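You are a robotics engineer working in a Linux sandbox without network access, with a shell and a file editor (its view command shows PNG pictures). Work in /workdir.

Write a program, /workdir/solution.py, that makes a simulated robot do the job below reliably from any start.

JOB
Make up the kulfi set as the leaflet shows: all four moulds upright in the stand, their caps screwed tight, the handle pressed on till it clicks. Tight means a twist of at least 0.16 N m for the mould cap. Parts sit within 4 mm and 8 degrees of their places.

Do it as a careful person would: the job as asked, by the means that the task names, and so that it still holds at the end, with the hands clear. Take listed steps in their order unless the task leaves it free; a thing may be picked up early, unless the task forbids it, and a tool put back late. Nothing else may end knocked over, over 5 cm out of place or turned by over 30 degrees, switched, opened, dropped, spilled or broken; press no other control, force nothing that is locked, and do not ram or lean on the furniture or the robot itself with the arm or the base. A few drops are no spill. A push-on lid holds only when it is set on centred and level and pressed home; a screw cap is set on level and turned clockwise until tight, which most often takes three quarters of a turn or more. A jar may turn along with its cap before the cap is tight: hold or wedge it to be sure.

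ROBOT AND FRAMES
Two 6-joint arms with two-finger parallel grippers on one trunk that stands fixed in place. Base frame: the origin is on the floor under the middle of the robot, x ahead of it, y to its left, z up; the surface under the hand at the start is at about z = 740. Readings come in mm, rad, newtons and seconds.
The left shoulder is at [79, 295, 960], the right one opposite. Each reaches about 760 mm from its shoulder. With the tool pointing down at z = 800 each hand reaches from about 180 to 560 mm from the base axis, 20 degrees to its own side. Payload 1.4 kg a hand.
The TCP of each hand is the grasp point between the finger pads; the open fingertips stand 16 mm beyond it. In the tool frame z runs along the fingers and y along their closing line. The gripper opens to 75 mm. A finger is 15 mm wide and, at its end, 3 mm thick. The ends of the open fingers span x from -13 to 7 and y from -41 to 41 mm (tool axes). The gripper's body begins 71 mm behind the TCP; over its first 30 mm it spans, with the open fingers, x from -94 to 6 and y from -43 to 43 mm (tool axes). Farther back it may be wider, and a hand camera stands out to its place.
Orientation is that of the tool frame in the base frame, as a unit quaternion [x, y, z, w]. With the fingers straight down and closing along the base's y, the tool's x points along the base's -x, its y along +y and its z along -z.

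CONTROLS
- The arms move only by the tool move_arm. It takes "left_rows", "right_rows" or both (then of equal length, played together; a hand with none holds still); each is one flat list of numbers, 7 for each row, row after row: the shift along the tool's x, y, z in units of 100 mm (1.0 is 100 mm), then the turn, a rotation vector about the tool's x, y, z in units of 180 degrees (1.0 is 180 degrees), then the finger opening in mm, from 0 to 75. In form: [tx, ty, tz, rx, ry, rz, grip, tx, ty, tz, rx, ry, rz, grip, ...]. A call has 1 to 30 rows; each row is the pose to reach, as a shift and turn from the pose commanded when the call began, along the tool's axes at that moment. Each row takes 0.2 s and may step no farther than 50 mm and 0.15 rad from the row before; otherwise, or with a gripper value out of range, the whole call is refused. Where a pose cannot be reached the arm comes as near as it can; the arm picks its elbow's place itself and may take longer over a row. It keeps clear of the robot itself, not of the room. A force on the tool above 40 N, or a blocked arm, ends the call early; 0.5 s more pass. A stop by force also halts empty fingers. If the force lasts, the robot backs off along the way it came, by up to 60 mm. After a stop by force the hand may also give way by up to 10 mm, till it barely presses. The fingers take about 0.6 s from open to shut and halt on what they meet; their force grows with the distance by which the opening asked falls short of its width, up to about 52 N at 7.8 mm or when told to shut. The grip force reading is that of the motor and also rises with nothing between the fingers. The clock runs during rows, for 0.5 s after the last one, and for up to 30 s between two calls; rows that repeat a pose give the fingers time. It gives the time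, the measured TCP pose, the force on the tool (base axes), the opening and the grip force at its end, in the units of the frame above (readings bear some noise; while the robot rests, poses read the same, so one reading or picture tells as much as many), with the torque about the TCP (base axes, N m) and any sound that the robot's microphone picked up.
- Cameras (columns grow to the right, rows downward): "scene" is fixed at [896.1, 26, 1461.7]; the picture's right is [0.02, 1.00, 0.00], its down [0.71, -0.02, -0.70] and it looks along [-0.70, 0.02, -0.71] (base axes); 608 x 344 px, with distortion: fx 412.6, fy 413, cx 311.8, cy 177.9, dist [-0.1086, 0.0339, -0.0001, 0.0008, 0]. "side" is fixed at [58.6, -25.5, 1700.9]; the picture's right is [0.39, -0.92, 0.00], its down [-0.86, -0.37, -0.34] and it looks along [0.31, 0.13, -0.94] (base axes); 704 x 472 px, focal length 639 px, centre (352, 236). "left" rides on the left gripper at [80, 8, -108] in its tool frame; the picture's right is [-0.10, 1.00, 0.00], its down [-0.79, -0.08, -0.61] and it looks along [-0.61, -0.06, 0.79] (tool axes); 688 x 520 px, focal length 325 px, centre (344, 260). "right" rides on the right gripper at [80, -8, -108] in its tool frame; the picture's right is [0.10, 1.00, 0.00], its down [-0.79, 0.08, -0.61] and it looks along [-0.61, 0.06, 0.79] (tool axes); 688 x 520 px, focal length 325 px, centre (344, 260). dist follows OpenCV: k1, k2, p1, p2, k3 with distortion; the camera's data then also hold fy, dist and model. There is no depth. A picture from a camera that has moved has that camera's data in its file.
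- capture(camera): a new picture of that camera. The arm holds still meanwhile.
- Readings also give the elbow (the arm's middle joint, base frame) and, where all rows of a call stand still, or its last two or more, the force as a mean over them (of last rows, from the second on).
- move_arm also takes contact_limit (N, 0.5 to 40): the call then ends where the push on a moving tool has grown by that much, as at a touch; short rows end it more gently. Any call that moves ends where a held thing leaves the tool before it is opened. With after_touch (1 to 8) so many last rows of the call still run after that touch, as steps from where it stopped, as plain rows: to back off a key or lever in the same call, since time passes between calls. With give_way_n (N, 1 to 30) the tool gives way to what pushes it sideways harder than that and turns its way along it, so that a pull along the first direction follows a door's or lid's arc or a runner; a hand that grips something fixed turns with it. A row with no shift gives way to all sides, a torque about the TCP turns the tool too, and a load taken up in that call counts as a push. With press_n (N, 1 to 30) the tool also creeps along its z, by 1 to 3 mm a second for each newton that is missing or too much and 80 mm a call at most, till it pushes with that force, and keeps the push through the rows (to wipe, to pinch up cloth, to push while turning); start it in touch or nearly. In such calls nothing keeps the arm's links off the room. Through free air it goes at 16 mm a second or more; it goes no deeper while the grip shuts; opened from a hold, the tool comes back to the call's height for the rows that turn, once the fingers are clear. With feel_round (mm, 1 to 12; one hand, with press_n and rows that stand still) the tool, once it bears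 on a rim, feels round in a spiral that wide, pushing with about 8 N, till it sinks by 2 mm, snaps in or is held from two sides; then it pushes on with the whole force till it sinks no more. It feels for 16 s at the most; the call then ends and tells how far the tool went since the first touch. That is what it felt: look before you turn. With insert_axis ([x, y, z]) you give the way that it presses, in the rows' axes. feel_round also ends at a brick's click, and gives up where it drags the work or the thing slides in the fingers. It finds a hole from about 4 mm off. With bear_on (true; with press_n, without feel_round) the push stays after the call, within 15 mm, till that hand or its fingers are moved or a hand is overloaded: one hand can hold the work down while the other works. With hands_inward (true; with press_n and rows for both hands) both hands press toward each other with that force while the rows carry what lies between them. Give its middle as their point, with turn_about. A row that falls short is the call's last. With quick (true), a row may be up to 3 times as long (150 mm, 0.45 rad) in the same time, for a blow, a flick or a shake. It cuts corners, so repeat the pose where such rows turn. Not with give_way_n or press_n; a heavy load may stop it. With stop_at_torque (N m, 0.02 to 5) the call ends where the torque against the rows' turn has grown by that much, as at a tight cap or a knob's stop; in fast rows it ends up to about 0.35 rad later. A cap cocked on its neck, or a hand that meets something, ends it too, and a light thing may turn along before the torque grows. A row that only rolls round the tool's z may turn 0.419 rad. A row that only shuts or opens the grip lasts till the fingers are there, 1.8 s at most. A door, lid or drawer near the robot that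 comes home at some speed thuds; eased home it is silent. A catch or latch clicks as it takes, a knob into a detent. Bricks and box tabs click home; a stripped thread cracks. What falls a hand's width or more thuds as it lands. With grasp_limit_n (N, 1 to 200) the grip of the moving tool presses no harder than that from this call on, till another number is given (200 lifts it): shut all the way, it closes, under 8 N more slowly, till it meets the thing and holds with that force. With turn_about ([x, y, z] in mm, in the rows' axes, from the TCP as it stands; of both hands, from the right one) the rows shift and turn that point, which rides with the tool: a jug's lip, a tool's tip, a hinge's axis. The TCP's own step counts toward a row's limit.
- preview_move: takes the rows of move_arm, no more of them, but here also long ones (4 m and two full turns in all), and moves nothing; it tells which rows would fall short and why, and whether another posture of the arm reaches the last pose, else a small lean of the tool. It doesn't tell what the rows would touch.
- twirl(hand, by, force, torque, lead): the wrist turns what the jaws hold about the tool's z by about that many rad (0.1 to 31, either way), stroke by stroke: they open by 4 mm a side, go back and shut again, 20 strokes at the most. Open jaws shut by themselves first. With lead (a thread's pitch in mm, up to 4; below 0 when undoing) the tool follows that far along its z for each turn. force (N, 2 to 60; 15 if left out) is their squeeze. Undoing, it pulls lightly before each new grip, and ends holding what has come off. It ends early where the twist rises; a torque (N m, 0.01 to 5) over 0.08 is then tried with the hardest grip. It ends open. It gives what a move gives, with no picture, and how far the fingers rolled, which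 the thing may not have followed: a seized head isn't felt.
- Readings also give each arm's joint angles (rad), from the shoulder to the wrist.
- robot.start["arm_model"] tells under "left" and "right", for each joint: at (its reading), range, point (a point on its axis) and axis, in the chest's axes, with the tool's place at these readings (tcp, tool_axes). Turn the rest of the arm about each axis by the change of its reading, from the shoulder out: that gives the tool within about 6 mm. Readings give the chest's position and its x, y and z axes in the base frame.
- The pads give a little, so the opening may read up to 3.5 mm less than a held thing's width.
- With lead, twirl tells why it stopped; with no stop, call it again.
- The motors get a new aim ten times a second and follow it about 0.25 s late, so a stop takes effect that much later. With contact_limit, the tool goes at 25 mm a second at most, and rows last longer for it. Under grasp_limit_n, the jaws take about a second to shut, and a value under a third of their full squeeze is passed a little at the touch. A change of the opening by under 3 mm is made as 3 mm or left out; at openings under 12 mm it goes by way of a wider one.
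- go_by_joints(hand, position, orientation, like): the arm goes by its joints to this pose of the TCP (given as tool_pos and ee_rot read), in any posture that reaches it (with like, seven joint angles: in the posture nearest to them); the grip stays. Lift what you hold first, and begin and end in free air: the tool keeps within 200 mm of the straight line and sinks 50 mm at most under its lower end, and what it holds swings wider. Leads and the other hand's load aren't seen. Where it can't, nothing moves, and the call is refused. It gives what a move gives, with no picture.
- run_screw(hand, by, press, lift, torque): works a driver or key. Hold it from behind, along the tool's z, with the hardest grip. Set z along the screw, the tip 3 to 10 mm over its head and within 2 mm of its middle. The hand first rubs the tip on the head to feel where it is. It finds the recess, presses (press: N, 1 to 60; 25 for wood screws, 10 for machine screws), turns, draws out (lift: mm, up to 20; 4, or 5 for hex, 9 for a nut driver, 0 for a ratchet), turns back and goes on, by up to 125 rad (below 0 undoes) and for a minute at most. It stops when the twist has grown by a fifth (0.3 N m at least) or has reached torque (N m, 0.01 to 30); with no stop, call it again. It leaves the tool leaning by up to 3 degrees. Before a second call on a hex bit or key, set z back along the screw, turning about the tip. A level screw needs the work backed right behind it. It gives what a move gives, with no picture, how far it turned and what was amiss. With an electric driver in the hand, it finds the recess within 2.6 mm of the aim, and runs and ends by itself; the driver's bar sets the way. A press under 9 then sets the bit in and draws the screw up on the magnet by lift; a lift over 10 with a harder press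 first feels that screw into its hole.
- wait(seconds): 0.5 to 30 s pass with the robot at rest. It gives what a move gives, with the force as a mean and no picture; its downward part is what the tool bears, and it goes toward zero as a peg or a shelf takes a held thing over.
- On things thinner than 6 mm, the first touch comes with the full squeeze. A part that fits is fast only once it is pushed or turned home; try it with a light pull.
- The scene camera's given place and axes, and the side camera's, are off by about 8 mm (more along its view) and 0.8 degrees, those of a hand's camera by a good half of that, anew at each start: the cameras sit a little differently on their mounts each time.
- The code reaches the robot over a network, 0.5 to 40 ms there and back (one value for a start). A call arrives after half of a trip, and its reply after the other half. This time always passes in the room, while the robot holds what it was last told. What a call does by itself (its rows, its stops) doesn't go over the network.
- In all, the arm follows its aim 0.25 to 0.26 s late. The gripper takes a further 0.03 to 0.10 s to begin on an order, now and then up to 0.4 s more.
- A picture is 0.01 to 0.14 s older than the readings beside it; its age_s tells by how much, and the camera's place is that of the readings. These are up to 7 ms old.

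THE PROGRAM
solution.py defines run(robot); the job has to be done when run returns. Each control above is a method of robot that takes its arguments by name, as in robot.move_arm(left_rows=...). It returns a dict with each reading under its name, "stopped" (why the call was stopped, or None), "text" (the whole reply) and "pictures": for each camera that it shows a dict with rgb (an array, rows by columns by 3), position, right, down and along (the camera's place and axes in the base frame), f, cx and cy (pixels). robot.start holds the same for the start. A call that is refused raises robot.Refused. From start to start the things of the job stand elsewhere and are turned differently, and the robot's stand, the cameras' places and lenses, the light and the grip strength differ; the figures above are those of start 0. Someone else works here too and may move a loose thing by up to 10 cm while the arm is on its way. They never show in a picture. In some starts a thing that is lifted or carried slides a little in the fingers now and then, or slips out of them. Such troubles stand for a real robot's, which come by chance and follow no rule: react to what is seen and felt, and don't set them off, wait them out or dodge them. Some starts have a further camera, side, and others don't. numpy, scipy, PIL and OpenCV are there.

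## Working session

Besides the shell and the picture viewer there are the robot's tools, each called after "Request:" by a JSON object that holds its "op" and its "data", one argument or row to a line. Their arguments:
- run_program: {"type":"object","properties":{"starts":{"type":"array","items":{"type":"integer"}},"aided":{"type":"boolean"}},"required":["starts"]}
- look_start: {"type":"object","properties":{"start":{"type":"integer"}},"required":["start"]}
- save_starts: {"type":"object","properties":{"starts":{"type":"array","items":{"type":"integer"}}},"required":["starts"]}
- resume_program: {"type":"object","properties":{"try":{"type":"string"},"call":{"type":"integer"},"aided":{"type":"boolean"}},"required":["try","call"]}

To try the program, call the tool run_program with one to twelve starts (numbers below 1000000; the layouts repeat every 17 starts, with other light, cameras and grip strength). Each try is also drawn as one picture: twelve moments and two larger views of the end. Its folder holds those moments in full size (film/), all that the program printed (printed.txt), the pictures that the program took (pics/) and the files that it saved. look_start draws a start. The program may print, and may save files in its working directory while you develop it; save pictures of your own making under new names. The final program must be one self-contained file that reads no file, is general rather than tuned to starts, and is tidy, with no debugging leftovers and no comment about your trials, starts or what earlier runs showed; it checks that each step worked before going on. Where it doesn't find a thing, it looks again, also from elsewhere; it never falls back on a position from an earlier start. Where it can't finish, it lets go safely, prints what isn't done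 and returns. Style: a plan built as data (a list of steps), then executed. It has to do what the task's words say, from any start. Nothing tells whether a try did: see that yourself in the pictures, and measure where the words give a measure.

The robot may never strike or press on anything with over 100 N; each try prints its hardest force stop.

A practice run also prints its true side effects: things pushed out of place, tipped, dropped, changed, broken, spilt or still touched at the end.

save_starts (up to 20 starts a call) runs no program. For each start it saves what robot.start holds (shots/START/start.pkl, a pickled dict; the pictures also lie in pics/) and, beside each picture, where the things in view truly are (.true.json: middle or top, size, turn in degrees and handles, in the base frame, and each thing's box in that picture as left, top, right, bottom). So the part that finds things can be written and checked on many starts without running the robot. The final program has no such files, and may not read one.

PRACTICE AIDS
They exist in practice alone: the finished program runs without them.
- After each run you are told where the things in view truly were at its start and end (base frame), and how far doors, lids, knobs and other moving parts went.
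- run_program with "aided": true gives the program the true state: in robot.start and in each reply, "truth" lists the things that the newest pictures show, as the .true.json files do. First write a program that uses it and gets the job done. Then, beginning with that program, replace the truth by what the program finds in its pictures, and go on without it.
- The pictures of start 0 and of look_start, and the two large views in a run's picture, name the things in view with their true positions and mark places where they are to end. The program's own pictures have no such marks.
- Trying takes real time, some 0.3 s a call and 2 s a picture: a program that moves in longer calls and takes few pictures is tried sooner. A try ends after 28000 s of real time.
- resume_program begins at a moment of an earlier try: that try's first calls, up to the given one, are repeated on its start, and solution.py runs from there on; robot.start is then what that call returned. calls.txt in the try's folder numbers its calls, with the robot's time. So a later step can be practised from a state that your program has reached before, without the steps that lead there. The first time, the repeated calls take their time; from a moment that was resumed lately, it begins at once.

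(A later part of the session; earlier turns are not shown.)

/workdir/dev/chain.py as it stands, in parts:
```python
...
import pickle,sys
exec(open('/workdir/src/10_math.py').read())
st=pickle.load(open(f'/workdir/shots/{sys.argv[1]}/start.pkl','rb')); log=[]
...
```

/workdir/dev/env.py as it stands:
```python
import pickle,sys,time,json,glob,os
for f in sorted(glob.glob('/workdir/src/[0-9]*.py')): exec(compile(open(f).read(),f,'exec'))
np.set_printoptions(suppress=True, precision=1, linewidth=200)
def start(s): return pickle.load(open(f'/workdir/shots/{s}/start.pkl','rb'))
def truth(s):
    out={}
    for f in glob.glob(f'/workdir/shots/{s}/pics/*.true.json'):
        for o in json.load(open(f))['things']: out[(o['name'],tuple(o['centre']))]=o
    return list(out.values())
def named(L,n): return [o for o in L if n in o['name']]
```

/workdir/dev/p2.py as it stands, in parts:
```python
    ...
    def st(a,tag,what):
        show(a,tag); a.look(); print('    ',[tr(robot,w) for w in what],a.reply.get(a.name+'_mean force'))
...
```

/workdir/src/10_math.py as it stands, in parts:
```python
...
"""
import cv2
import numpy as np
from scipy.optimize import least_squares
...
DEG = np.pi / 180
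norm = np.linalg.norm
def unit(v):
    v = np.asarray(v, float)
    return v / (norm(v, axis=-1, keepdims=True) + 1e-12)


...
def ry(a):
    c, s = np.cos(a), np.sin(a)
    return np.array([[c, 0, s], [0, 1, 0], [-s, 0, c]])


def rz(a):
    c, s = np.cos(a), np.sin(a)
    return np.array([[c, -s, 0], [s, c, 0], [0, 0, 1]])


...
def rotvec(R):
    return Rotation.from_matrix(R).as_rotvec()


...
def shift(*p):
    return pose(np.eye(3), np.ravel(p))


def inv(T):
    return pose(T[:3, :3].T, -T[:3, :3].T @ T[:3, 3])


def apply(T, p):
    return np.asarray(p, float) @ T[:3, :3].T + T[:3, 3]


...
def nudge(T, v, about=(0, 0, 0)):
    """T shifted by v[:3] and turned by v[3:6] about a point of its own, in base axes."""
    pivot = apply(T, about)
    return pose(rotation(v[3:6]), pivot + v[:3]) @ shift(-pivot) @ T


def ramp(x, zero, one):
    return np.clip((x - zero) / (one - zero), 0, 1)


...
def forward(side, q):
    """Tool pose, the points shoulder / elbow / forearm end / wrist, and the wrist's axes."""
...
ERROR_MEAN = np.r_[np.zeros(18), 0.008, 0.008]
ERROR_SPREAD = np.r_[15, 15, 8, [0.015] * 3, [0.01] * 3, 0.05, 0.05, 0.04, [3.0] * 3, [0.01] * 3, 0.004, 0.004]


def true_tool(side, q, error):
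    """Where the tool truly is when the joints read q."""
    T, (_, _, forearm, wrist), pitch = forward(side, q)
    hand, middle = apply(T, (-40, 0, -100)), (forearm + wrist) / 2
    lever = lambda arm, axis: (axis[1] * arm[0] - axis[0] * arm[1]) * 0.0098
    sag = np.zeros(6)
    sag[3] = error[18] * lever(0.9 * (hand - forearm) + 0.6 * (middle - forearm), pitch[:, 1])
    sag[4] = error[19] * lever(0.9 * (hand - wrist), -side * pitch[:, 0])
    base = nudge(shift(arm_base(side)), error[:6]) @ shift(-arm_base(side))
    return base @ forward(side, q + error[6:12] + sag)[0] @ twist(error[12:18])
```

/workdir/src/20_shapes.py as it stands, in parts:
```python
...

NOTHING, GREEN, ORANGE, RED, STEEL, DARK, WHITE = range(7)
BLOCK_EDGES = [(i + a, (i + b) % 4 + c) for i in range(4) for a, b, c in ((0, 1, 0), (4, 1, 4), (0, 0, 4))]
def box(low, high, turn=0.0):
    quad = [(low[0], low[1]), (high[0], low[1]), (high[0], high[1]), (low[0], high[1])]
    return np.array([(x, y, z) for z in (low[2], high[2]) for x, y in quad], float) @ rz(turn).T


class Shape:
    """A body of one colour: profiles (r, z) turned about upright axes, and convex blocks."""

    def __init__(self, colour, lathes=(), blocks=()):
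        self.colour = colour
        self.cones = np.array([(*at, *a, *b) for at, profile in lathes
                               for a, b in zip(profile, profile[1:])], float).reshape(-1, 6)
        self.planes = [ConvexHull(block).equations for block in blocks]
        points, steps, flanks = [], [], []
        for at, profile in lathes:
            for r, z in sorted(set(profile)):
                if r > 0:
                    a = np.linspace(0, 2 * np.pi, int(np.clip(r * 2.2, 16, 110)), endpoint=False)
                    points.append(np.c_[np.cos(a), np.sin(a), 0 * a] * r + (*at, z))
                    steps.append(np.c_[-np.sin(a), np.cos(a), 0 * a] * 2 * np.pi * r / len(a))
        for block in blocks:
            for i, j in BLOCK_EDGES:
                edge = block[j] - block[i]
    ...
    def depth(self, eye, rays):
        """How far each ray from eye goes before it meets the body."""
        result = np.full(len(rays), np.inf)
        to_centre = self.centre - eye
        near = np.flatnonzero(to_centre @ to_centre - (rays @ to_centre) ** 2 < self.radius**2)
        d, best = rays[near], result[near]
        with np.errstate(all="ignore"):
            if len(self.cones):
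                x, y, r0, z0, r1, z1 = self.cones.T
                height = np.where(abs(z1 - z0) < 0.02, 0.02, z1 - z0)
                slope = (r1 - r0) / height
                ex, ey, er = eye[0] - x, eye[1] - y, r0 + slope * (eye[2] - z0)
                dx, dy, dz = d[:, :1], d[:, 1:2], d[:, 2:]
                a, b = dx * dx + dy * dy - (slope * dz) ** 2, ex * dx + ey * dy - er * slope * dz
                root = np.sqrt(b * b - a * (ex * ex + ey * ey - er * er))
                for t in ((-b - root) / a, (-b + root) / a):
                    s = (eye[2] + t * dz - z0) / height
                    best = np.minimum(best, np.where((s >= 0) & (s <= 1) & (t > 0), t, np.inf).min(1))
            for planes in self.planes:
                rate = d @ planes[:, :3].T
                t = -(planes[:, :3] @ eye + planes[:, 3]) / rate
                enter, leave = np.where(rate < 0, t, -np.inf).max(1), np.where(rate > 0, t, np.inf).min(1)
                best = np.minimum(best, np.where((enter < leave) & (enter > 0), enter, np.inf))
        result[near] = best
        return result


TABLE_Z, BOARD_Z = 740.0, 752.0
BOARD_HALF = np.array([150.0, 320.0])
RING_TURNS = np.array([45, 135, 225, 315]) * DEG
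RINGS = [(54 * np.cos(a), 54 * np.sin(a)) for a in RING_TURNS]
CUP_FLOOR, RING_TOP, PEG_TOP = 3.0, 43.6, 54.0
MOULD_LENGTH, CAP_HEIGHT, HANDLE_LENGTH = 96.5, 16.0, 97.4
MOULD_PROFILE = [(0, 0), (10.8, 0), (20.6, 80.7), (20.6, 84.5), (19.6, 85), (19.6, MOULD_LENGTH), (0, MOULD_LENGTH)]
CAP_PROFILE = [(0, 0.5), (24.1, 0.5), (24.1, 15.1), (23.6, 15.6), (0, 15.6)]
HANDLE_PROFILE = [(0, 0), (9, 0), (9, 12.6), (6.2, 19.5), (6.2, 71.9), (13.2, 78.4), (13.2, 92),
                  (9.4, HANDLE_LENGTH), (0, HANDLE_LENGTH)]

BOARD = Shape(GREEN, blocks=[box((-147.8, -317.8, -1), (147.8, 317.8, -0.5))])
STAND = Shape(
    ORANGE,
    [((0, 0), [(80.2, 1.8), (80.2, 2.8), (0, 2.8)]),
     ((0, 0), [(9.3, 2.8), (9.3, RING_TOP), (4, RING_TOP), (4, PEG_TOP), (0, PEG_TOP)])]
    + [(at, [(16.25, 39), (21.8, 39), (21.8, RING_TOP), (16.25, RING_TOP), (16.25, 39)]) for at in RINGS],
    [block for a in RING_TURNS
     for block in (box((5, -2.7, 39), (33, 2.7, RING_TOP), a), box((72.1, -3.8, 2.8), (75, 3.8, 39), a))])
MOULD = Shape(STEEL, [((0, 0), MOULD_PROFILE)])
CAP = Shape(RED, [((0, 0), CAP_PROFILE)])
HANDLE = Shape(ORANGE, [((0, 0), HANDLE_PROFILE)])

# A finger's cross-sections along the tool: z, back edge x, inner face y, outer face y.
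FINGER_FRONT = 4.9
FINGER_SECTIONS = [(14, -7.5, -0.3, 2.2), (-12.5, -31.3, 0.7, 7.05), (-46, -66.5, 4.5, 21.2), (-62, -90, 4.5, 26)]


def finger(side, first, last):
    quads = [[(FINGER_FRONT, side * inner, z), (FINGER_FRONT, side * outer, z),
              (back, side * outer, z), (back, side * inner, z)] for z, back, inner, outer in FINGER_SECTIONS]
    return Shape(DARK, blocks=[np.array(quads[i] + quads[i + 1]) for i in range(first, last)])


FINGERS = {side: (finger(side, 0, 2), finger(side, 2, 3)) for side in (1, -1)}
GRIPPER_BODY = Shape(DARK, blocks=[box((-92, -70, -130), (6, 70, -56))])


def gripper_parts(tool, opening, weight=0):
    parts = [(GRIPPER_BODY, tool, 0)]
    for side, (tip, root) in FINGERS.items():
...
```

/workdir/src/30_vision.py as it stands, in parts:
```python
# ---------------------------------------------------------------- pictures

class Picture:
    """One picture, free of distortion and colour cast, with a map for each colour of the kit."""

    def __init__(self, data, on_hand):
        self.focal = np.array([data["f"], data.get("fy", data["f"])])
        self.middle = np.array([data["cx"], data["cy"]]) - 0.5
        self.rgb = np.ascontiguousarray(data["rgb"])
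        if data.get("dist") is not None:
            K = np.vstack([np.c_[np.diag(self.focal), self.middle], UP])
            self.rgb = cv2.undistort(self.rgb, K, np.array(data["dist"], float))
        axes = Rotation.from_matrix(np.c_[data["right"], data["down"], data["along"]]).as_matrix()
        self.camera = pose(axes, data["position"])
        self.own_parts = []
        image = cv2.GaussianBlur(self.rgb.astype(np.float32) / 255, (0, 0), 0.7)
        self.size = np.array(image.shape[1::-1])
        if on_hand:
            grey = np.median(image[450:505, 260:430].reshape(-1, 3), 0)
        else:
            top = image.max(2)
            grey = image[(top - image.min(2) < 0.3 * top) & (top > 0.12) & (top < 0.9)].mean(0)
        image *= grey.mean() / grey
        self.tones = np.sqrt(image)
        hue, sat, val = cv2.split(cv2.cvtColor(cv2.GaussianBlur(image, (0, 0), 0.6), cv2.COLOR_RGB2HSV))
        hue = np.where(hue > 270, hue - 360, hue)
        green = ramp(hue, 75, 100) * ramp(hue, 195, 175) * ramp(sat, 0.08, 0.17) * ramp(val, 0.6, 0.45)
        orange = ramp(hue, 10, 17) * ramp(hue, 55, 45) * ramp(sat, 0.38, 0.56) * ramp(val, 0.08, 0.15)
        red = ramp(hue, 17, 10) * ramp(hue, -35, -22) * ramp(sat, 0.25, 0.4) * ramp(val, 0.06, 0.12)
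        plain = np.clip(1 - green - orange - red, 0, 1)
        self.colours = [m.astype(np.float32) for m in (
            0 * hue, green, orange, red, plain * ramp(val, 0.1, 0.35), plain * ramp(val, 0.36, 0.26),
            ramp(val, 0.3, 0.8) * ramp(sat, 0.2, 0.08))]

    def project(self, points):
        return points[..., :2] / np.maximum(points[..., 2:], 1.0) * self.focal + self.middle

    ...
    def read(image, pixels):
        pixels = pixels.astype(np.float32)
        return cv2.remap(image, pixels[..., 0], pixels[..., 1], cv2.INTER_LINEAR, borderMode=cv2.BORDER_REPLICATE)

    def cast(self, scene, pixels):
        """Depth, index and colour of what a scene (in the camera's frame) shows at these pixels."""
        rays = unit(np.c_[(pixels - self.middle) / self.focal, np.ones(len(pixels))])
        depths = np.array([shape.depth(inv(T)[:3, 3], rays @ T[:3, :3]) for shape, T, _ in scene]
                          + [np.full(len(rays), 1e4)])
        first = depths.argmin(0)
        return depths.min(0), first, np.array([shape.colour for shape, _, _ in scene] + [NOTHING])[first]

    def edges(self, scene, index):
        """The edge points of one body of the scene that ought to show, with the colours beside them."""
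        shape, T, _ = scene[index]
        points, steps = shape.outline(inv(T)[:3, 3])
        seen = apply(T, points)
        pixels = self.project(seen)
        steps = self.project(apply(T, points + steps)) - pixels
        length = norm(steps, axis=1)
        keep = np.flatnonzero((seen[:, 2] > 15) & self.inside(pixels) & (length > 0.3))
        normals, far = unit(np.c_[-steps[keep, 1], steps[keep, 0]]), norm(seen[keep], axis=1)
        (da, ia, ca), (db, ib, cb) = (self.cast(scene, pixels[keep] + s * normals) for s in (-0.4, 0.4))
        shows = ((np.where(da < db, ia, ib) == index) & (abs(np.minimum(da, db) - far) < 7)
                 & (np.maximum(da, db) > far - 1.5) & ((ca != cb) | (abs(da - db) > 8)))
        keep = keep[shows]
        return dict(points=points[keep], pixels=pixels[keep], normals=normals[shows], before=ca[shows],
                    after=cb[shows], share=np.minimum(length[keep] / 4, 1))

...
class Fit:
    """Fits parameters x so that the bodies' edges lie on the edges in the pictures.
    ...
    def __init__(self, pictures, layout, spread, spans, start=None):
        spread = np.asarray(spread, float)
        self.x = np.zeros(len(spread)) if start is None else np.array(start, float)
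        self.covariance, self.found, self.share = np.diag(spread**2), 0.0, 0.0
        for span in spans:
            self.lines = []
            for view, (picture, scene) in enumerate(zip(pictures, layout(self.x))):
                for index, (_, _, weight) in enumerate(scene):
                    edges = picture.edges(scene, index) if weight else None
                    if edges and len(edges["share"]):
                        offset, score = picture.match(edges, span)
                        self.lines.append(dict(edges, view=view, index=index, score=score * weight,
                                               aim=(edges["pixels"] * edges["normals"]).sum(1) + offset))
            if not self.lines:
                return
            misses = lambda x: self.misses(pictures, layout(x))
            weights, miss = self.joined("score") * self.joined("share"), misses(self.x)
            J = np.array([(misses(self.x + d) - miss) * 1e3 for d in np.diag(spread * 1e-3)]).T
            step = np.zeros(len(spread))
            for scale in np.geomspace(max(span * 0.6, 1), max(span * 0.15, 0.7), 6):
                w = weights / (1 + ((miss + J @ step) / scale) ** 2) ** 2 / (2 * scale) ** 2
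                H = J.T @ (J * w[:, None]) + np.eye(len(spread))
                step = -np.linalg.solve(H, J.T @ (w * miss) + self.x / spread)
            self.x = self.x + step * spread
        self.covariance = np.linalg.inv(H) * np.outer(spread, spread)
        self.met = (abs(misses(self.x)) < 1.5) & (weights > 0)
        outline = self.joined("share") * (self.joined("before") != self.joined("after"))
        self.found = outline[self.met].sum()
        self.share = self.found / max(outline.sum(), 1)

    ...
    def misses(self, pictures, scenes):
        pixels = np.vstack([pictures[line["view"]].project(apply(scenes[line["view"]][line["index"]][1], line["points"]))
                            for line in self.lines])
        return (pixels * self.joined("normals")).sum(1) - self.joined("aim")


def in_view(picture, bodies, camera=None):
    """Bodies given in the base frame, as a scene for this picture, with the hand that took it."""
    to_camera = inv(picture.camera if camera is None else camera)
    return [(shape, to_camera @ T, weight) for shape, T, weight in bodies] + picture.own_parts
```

View /tmp/m1.png

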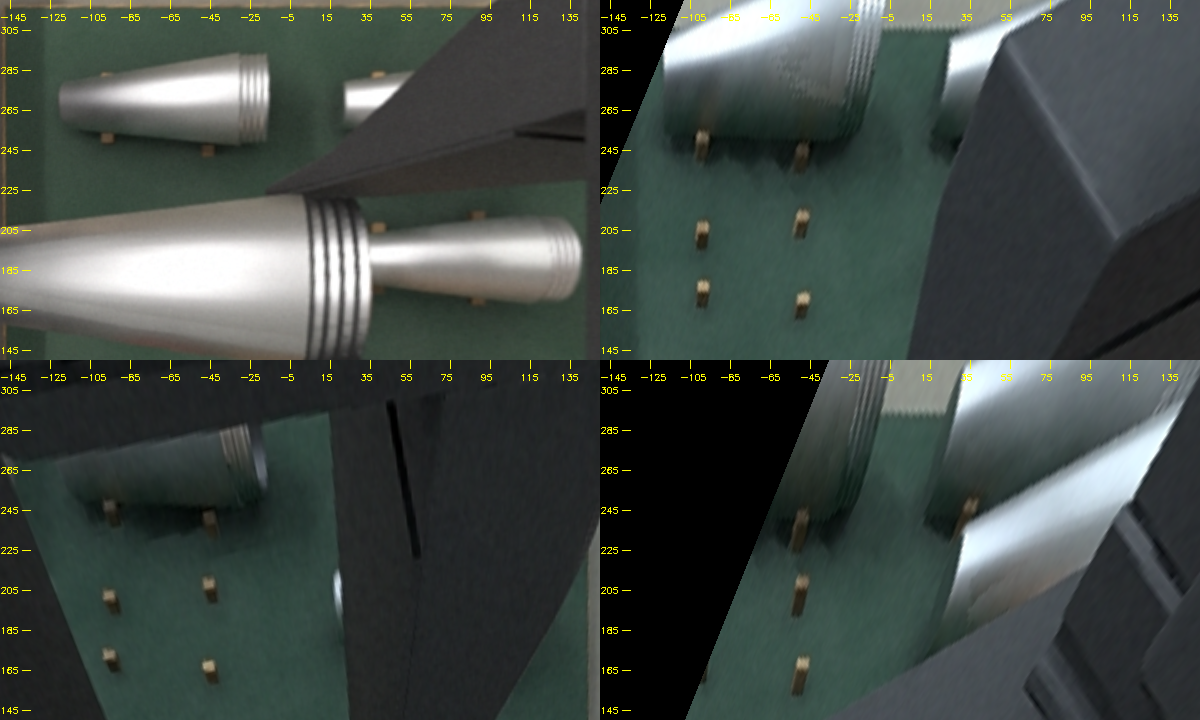

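```bash
cd /workdir
python3 - <<'E'
import re
p='/workdir/src/10_math.py'; s=open(p).read()
s=s.replace('import cv2\n','import functools\nimport itertools\n\nimport cv2\n',1)
s=s.replace('''def ramp(x, zero, one):''','''def raised(T, height):
    return shift(0, 0, height) @ T


def ramp(x, zero, one):''')
s=s.replace('''def true_tool(side, q, error):''','''JOINT_STIFFNESS = np.array([80.0, 80.0, 80.0, 10.0, 10.0, 10.0])


def deflection(side, q, wrench):
    """How far the joints' aims must lie beyond q for the tool to exert a wrench (N, N m, base axes)."""
    T = forward(side, q)[0]
    moved = [forward(side, q + d)[0] for d in np.eye(6) * 1e-4]
    J = np.array([np.r_[(U - T)[:3, 3] / 1000, rotvec(U[:3, :3] @ T[:3, :3].T)] for U in moved]) * 1e4
    return J @ wrench / JOINT_STIFFNESS


def true_tool(side, q, error):''').replace('0.004, 0.004]\n\n\nJOINT_ST','0.004, 0.004]\nJOINT_ST')
open(p,'w').write(s)

p='/workdir/src/20_shapes.py'; s=open(p).read()
s=s.replace("NOTHING, GREEN, ORANGE, RED, STEEL, DARK, WHITE = range(7)","NOTHING, GREEN, ORANGE, RED, STEEL, DARK = range(6)")
s=s.replace('''    """A body of one colour: profiles (r, z) turned about upright axes, and convex blocks."""

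    def __init__(self, colour, lathes=(), blocks=()):
        self.colour = colour
''','''    """A body of one colour: profiles (r, z) turned about upright axes, and convex blocks.

    solids are the simpler profiles that the hands keep clear of.
    """

    def __init__(self, name, colour, lathes=(), blocks=(), solids=()):
        self.name, self.colour = name, colour
        self.solids = [(np.array(at), *np.array(profile, float).T) for at, profile in solids]
''')
s=s.replace('''        result[near] = best
        return result
''','''        result[near] = best
        return result

    def gap(self, points):
        """How far each point is from the body."""
        gaps = []
        for at, r, z in self.solids:
            out = np.hypot(*(points[:, :2] - at).T) - np.interp(points[:, 2], z, r)
            gaps.append(corner_gap(np.c_[out, np.maximum(z[0] - points[:, 2], points[:, 2] - z[-1])]))
        return np.min(gaps, 0)
''')
s=s.replace('''class Shape:''','''def corner_gap(beyond):
    """Distance to a body from how far points lie beyond its sides in each direction."""
    return norm(np.maximum(beyond, 0), axis=1) + np.minimum(beyond.max(1), 0)


class Shape:''')
a=s.index("TABLE_Z, BOARD_Z")
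s=s[:a]+'''TABLE_Z, BOARD_Z = 740.0, 752.0
BOARD_HALF = np.array([150.0, 320.0])
BAR_LOW, BAR_HIGH = np.array([-30.0, -428.0, 836.0]), np.array([188.0, 428.0, 902.0])
MIDDLE = (0, 0)
RING_TURNS = np.array([45, 135, 225, 315]) * DEG
RINGS = [(54 * np.cos(a), 54 * np.sin(a)) for a in RING_TURNS]
STAND_RADIUS, CUP_FLOOR, RING_TOP, PEG_TOP = 80.2, 3.0, 43.6, 54.0
MOULD_LENGTH, CAP_HEIGHT, HANDLE_LENGTH = 96.5, 16.0, 97.4
MOULD_PROFILE = [(0, 0), (10.8, 0), (20.6, 80.7), (20.6, 84.5), (19.6, 85), (19.6, MOULD_LENGTH), (0, MOULD_LENGTH)]
CAP_PROFILE = [(0, 0.5), (24.1, 0.5), (24.1, 15.1), (23.6, 15.6), (0, 15.6)]
HANDLE_PROFILE = [(0, 0), (9, 0), (9, 12.6), (6.2, 19.5), (6.2, 71.9), (13.2, 78.4), (13.2, 92),
                  (9.4, HANDLE_LENGTH), (0, HANDLE_LENGTH)]

TABLE = Shape("table", STEEL, blocks=[box((150, -900, TABLE_Z - 5), (900, 900, TABLE_Z))])
BAR = Shape("the arms' mounting bar", DARK, blocks=[box(BAR_LOW, BAR_HIGH)])
BOARD = Shape("kit board", GREEN, blocks=[box((-147.8, -317.8, -1), (147.8, 317.8, -0.5))])
STAND = Shape(
    "stand", ORANGE,
    [(MIDDLE, [(STAND_RADIUS, 1.8), (STAND_RADIUS, 2.8), (0, 2.8)]),
     (MIDDLE, [(9.3, 2.8), (9.3, RING_TOP), (4, RING_TOP), (4, PEG_TOP), (0, PEG_TOP)])]
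    + [(at, [(16.25, 39), (21.8, 39), (21.8, RING_TOP), (16.25, RING_TOP), (16.25, 39)]) for at in RINGS],
    [block for a in RING_TURNS
     for block in (box((5, -2.7, 39), (33, 2.7, RING_TOP), a), box((72.1, -3.8, 2.8), (75, 3.8, 39), a))],
    [(MIDDLE, [(STAND_RADIUS, 0), (STAND_RADIUS, 3)]), (MIDDLE, [(30, 0), (30, RING_TOP)]),
     (MIDDLE, [(4, 0), (4, PEG_TOP)])] + [(at, [(22, 0), (22, RING_TOP)]) for at in RINGS])
MOULD = Shape("mould", STEEL, [(MIDDLE, MOULD_PROFILE)],
              solids=[(MIDDLE, [(10.8, 0), (20.6, 80.7), (20.6, MOULD_LENGTH)])])
CAP = Shape("cap", RED, [(MIDDLE, CAP_PROFILE)], solids=[(MIDDLE, [(24.3, 0), (24.3, CAP_HEIGHT)])])
HANDLE = Shape("handle", ORANGE, [(MIDDLE, HANDLE_PROFILE)],
               solids=[(MIDDLE, [(9, 0), (9, 13), (6.5, 22), (6.5, 64), (13.2, 77), (13.2, HANDLE_LENGTH)])])

# How a loose part lies on a level surface: the angle of its axis from upright, the height of its middle.
RESTING = {STAND: (0.0, STAND.centre[2]), CAP: (0.0, CAP.centre[2]),
           MOULD: (83 * DEG, 16.3), HANDLE: (87.3 * DEG, 11.5)}

# The board has four cradles of low chocks for the moulds, and a stud.
CRADLES = [(x, y) for x in (-66.5, 68.5) for y in (190, 265)]
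CHOCKS = np.array([(x + dx, y + side * dy, 3.5) for x, y in CRADLES for dx, dy in ((-30, 15), (20, 20.5))
                   for side in (1, -1)] + [(-84, -193, 5)])

# A finger's cross-sections along the tool: z, back edge x, inner face y, outer face y.
FINGER_FRONT = 4.9
FINGER_SECTIONS = np.array([(14, -7.5, -0.3, 2.2), (-12.5, -31.3, 0.7, 7.05),
                            (-46, -66.5, 4.5, 21.2), (-62, -90, 4.5, 26)])


def finger(side, first, last):
    quads = [[(FINGER_FRONT, side * inner, z), (FINGER_FRONT, side * outer, z),
              (back, side * outer, z), (back, side * inner, z)] for z, back, inner, outer in FINGER_SECTIONS]
    return Shape("finger", DARK, blocks=[np.array(quads[i] + quads[i + 1]) for i in range(first, last)])


FINGERS = {side: (finger(side, 0, 2), finger(side, 2, 3)) for side in (1, -1)}
GRIPPER_BODY = Shape("gripper", DARK, blocks=[box((-92, -70, -130), (6, 70, -56))])


def gripper_parts(tool, opening, weight=0):
    parts = [(GRIPPER_BODY, tool, 0)]
    for side, (tip, root) in FINGERS.items():
        at = tool @ shift(0, side * opening / 2, 0)
        parts += [(tip, at, weight), (root, at, 0)]
    return parts


@functools.lru_cache(None)
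def hand_balls(side, opening):
    """Balls (x, y, z, radius; tool frame) that cover the fingers, the gripper and its camera."""
    balls = []
    for z in (15, 9, 2, -6, -15, -25, -35, -46, -55, -63):
        back, *faces = (np.interp(-z, -FINGER_SECTIONS[:, 0], column) for column in FINGER_SECTIONS.T[1:])
        balls += [(x, way * (opening / 2 + y), z, 0) for way in (1, -1) for y in faces
                  for x in np.linspace(FINGER_FRONT + 1, back - 1, 3 + int(-back / 15))]
    balls += [(x, y, -83, 14) for x in np.linspace(-82, -6, 5) for y in np.linspace(-36, 36, 5)]
    balls += [(-43.6, 0, z, 38) for z in (-115, -145)]
    balls += [(x, side * 8, -108, 9) for x in (10, 25, 40, 55)] + [(84, side * 8, -113, 20)]
    return np.array(balls, float)
'''
open(p,'w').write(s)

p='/workdir/src/30_vision.py'; s=open(p).read()
s=s.replace('''            0 * hue, green, orange, red, plain * ramp(val, 0.1, 0.35), plain * ramp(val, 0.36, 0.26),
            ramp(val, 0.3, 0.8) * ramp(sat, 0.2, 0.08))]''','''            0 * hue, green, orange, red, plain * ramp(val, 0.1, 0.35), plain * ramp(val, 0.36, 0.26))]''')
s=s.replace('''    def edges(self, scene, index):''','''    def render(self, scene, cell):
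        """The colours that a scene ought to show, in cells of so many pixels."""
        columns, rows = (np.arange(n // cell) * cell + (cell - 1) / 2 for n in self.size)
        pixels = np.dstack(np.meshgrid(columns, rows))
        return self.cast(scene, pixels.reshape(-1, 2))[2].reshape(pixels.shape[:2])

    def from_above(self, image, z):
        """An image of this picture's size, laid onto the map of the table at height z."""
        seen = apply(inv(self.camera), np.dstack([MAP, np.full(MAP.shape[:2], z)]))
        pixels = self.project(seen)
        return self.read(image, pixels) * (self.inside(pixels) & (seen[..., 2] > 30))

    def edges(self, scene, index):''')
s=s.replace('''# ---------------------------------------------------------------- pictures

''','''# ---------------------------------------------------------------- pictures

MAP_CELL = 2.5
MAP = np.dstack(np.meshgrid(np.arange(110, 760, MAP_CELL), np.arange(-640, 720, MAP_CELL), indexing="ij"))


''')
s=s.replace("(abs(misses(self.x)) < 1.5)","(abs(misses(self.x)) < 2)")
a=s.index("def in_view")
s=s[:a]+'''def in_view(picture, bodies, camera=None):
    """Bodies given in the base frame, as a scene for this picture, with the hand that took it."""
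    to_camera = inv(picture.camera if camera is None else camera)
    return [(shape, to_camera @ T, weight) for shape, T, weight in bodies] + picture.own_parts


def fit_body(pictures, shape, T, spread, backdrop, spans=(16, 8, 4, 3)):
    """Fits one body near pose T. The bodies of the backdrop may hide it or lie behind it."""
    fixed = [in_view(picture, backdrop) for picture in pictures]
    to_cameras = [inv(picture.camera) for picture in pictures]

    def layout(x):
        moved = nudge(T, x, shape.centre)
        return [[(shape, to_camera @ moved, 1)] + rest for to_camera, rest in zip(to_cameras, fixed)]

    fit = Fit(pictures, layout, spread, spans)
    fit.pose = nudge(T, fit.x, shape.centre)
    return fit


@functools.lru_cache(None)
def footprint(shape, tilt, turn):
    """A filter for the map that answers 1 to this body's outline from above and 0 to a wider patch."""
    half = int((shape.radius + 14) / MAP_CELL)
    steps = np.arange(-half, half + 1) * MAP_CELL
    R = rz(turn) @ ry(tilt)
    rays = unit(np.array([(x, y, -5000) for x in steps for y in steps])) @ R
    inside = np.isfinite(shape.depth(shape.centre + 5000 * R[2], rays)).reshape(len(steps), -1).astype(np.uint8)
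    around = cv2.dilate(inside, np.ones((9, 9), np.uint8)) - cv2.dilate(inside, np.ones((3, 3), np.uint8))
    return (inside / inside.sum() - around / around.sum()).astype(np.float32)


def search(evidence, shape, tilt, turns, most):
    """The likeliest places of a body on a map of evidence: (score, x and y, turn), the best first."""
    scores = np.array([cv2.filter2D(evidence.astype(np.float32), -1, footprint(shape, tilt, turn),
                                    borderType=cv2.BORDER_CONSTANT) for turn in turns])
    best, places = scores.max(0), []
    for _ in range(most):
        cell = np.unravel_index(best.argmax(), best.shape)
        places.append((best[cell], MAP[cell], turns[scores[:, cell[0], cell[1]].argmax()]))
        best = np.where(norm(MAP - MAP[cell], axis=2) < 36, -1, best)
    return places


'''
open(p,'w').write(s)
E
cat > /tmp/t.py <<'E'
exec(open('/workdir/dev/env.py').read())
for s in range(17):
    t=time.time(); st=start(s); T=truth(s); b=np.array(named(T,'board')[0]['centre'][:2]); 
    p=Picture(st['pictures']['scene'],False)
    r=search(p.from_above(p.colours[GREEN],BOARD_Z),BOARD,0.0,list(np.arange(-12,13,2)*DEG),1)[0]
    on=(abs((MAP-r[1])@rz(r[2])[:2,:2])<BOARD_HALF+10).all(2)
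    q=search(p.from_above(p.colours[ORANGE],BOARD_Z+8)*on,STAND,0.0,[0.0],1)[0]
    print(s,round(r[0],2),r[1]-b,round(r[2]/DEG),round(q[0],2),q[1]-b-[50,0],round(time.time()-t,2))
E
python3 /tmp/t.py
```

```text
0 0.66 [-12.5 -10. ] 0 0.77 [ -7.5 -10. ] 0.73
1 0.67 [10.  -2.5] -2 0.75 [12.5 -2.5] 0.16
2 0.64 [15.   7.5] 0 0.87 [15.   2.5] 0.17
3 0.65 [-12.5  -7.5] 0 0.8 [ -7.5 -10. ] 0.17
4 0.41 [-7.5 -5. ] 0 0.35 [17.5 -2.5] 0.18
5 0.69 [-7.5  5. ] 0 0.89 [-5.  5.] 0.18
6 0.66 [7.5 7.5] -2 0.87 [5.  7.5] 0.18
7 0.68 [  0. -10.] 0 0.9 [  2.5 -10. ] 0.17
8 0.67 [10.   7.5] 0 0.88 [10.   7.5] 0.17
9 0.66 [10.   7.5] 0 0.83 [10. 10.] 0.17
10 0.57 [-5.  12.5] 0 0.78 [0. 5.] 0.17
11 0.65 [-15.  -12.5] 0 0.77 [-10.   -7.5] 0.17
12 0.6 [22.5 -2.5] 2 0.78 [22.5  5. ] 0.18
13 0.65 [17.5  7.5] 2 0.85 [17.5 10. ] 0.21
14 0.62 [15.  -7.5] 0 0.84 [17.5  0. ] 0.17
15 0.66 [-2.5 -2.5] 0 0.9 [ 0. -5.] 0.17
16 0.68 [-5.  22.5] 0 0.82 [ 0. 20.] 0.17
```

```bash
cd /workdir; ls; ls src dev; cat src/build.sh; cat src/10_math.py
```

```text
dev
pics
runs
shots
solution.py
src
start0
dev:
ba.py
ba2.py
base0.py
cal0.py
cal1.pkl
cal1.py
cal2.py
chain.py
cmd.py
dbg.py
e1.py
e2.py
e3.py
e4.py
env.py
fing.py
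geo.json
geo.py
kin.py
lib.py
mk.sh
mont.py
mounts.pkl
p1.py
p2.py
precal.py
reach.py
stiff.py
stiff2.py
t1.py
vis.py

src:
10_math.py
20_shapes.py
30_vision.py
40_arm.py
build.sh
#!/bin/bash
cd /workdir/src; cat [0-9]*.py "$@" > ../solution.py
"""Make up the kulfi set: moulds into the stand, caps screwed tight, handle pressed on.

The arms first calibrate themselves against the kit board with their own cameras. Every
part is then found by fitting its shape to pictures, just before it is touched, and every
step is checked afterwards. Lengths are in mm, angles in rad, poses are 4 x 4 matrices.
"""
import functools
import itertools

import cv2
import numpy as np
from scipy.optimize import least_squares
from scipy.spatial import ConvexHull
from scipy.spatial.transform import Rotation

# ---------------------------------------------------------------- geometry

UP = np.array([0.0, 0.0, 1.0])
DOWN = np.diag([-1.0, 1.0, -1.0])
DEG = np.pi / 180
norm = np.linalg.norm


def unit(v):
    v = np.asarray(v, float)
    return v / (norm(v, axis=-1, keepdims=True) + 1e-12)


def rx(a):
    c, s = np.cos(a), np.sin(a)
    return np.array([[1, 0, 0], [0, c, -s], [0, s, c]])


def ry(a):
    c, s = np.cos(a), np.sin(a)
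    return np.array([[c, 0, s], [0, 1, 0], [-s, 0, c]])


def rz(a):
    c, s = np.cos(a), np.sin(a)
    return np.array([[c, -s, 0], [s, c, 0], [0, 0, 1]])


def rotation(vector):
    return cv2.Rodrigues(np.array(vector, float))[0]


def rotvec(R):
    return Rotation.from_matrix(R).as_rotvec()


def pose(R, p):
    T = np.eye(4)
    T[:3, :3], T[:3, 3] = R, p
    return T


def shift(*p):
    return pose(np.eye(3), np.ravel(p))


def inv(T):
    return pose(T[:3, :3].T, -T[:3, :3].T @ T[:3, 3])


def apply(T, p):
    return np.asarray(p, float) @ T[:3, :3].T + T[:3, 3]


def twist(v):
    return pose(rotation(v[3:6]), v[:3])


def untwist(T):
    return np.r_[T[:3, 3], rotvec(T[:3, :3])]


def angle(a, b):
    return np.arccos(np.clip(unit(a) @ unit(b), -1, 1))


def swing(a, b):
    """The shortest rotation that takes direction a to direction b."""
    return rotation(unit(np.cross(a, b)) * angle(a, b))


def nudge(T, v, about=(0, 0, 0)):
    """T shifted by v[:3] and turned by v[3:6] about a point of its own, in base axes."""
    pivot = apply(T, about)
    return pose(rotation(v[3:6]), pivot + v[:3]) @ shift(-pivot) @ T


def raised(T, height):
    return shift(0, 0, height) @ T


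def ramp(x, zero, one):
    return np.clip((x - zero) / (one - zero), 0, 1)


# ---------------------------------------------------------------- kinematics of an arm

SIDES = {"left": 1.0, "right": -1.0}
UPPER_ARM, FOREARM, FOREARM_BEND, WRIST = 264.0, 252.24, 0.2402, 73.9
WRIST_TO_TCP = np.array([43.6, 0.0, 166.6])
JOINT_MIN = np.array([-2.583, -1.536, 0.035, -1.536, 0.035, -2.059])
JOINT_MAX = np.array([3.019, 2.059, 3.054, 1.536, 3.107, 2.059])


def arm_base(side):
    return np.array([60.0, 300.0 * side, 960.0])


def forward(side, q):
    """Tool pose, the points shoulder / elbow / forearm end / wrist, and the wrist's axes."""
    yaw = rz(-side * q[0])
    shoulder = arm_base(side) + 20 * yaw[:, 0]
    elbow = shoulder + UPPER_ARM * yaw @ ry(q[1])[:, 2]
    forearm = elbow + FOREARM * yaw @ ry(q[1] + q[2] - FOREARM_BEND)[:, 2]
    pitch = yaw @ ry(q[1] + q[2] + q[3])
    wrist = forearm + WRIST * pitch[:, 2]
    R = pitch @ rx(-side * (q[4] - np.pi / 2)) @ rz(-side * q[5])
    return pose(R, wrist + R @ WRIST_TO_TCP), np.array([shoulder, elbow, forearm, wrist]), pitch


def inverse(side, T):
    """Joint angles for a tool pose, and the room left to the nearest limit (< 0: no reach)."""
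    R = T[:3, :3]
    w = T[:3, 3] - R @ WRIST_TO_TCP - arm_base(side)
    yaw = np.arctan2(w[1], w[0])
    M = rz(-yaw) @ R
    lean = np.arcsin(np.clip(M[1, 2], -1, 1))
    pitch = np.arctan2(M[0, 2], M[2, 2]) % (2 * np.pi)
    roll = (ry(pitch) @ rx(-lean)).T @ M
    out, up = np.hypot(w[0], w[1]) - 20 - WRIST * np.sin(pitch), w[2] - WRIST * np.cos(pitch)
    span = np.hypot(out, up)
    bend = np.arccos(np.clip((span**2 - UPPER_ARM**2 - FOREARM**2) / (2 * UPPER_ARM * FOREARM), -1, 1))
    q1 = np.arctan2(out, up) - np.arctan2(FOREARM * np.sin(bend), UPPER_ARM + FOREARM * np.cos(bend))
    q2 = bend + FOREARM_BEND
    q = np.array([-side * yaw, q1, q2, pitch - q1 - q2, np.pi / 2 + side * lean,
                  -side * np.arctan2(roll[1, 0], roll[0, 0])])
    return q, min((q - JOINT_MIN).min(), (JOINT_MAX - q).min(), (UPPER_ARM + FOREARM - span) / 100)


# An arm's errors: its base (6), its joints' zeros (6), its tool (6), the sag of two wrist joints (2).
ERROR_MEAN = np.r_[np.zeros(18), 0.008, 0.008]
ERROR_SPREAD = np.r_[15, 15, 8, [0.015] * 3, [0.01] * 3, 0.05, 0.05, 0.04, [3.0] * 3, [0.01] * 3, 0.004, 0.004]
JOINT_STIFFNESS = np.array([80.0, 80.0, 80.0, 10.0, 10.0, 10.0])


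def deflection(side, q, wrench):
    """How far the joints' aims must lie beyond q for the tool to exert a wrench (N, N m, base axes)."""
    T = forward(side, q)[0]
    moved = [forward(side, q + d)[0] for d in np.eye(6) * 1e-4]
    J = np.array([np.r_[(U - T)[:3, 3] / 1000, rotvec(U[:3, :3] @ T[:3, :3].T)] for U in moved]) * 1e4
    return J @ wrench / JOINT_STIFFNESS


def true_tool(side, q, error):
    """Where the tool truly is when the joints read q."""
    T, (_, _, forearm, wrist), pitch = forward(side, q)
    hand, middle = apply(T, (-40, 0, -100)), (forearm + wrist) / 2
    lever = lambda arm, axis: (axis[1] * arm[0] - axis[0] * arm[1]) * 0.0098
    sag = np.zeros(6)
    sag[3] = error[18] * lever(0.9 * (hand - forearm) + 0.6 * (middle - forearm), pitch[:, 1])
    sag[4] = error[19] * lever(0.9 * (hand - wrist), -side * pitch[:, 0])
    base = nudge(shift(arm_base(side)), error[:6]) @ shift(-arm_base(side))
    return base @ forward(side, q + error[6:12] + sag)[0] @ twist(error[12:18])
```

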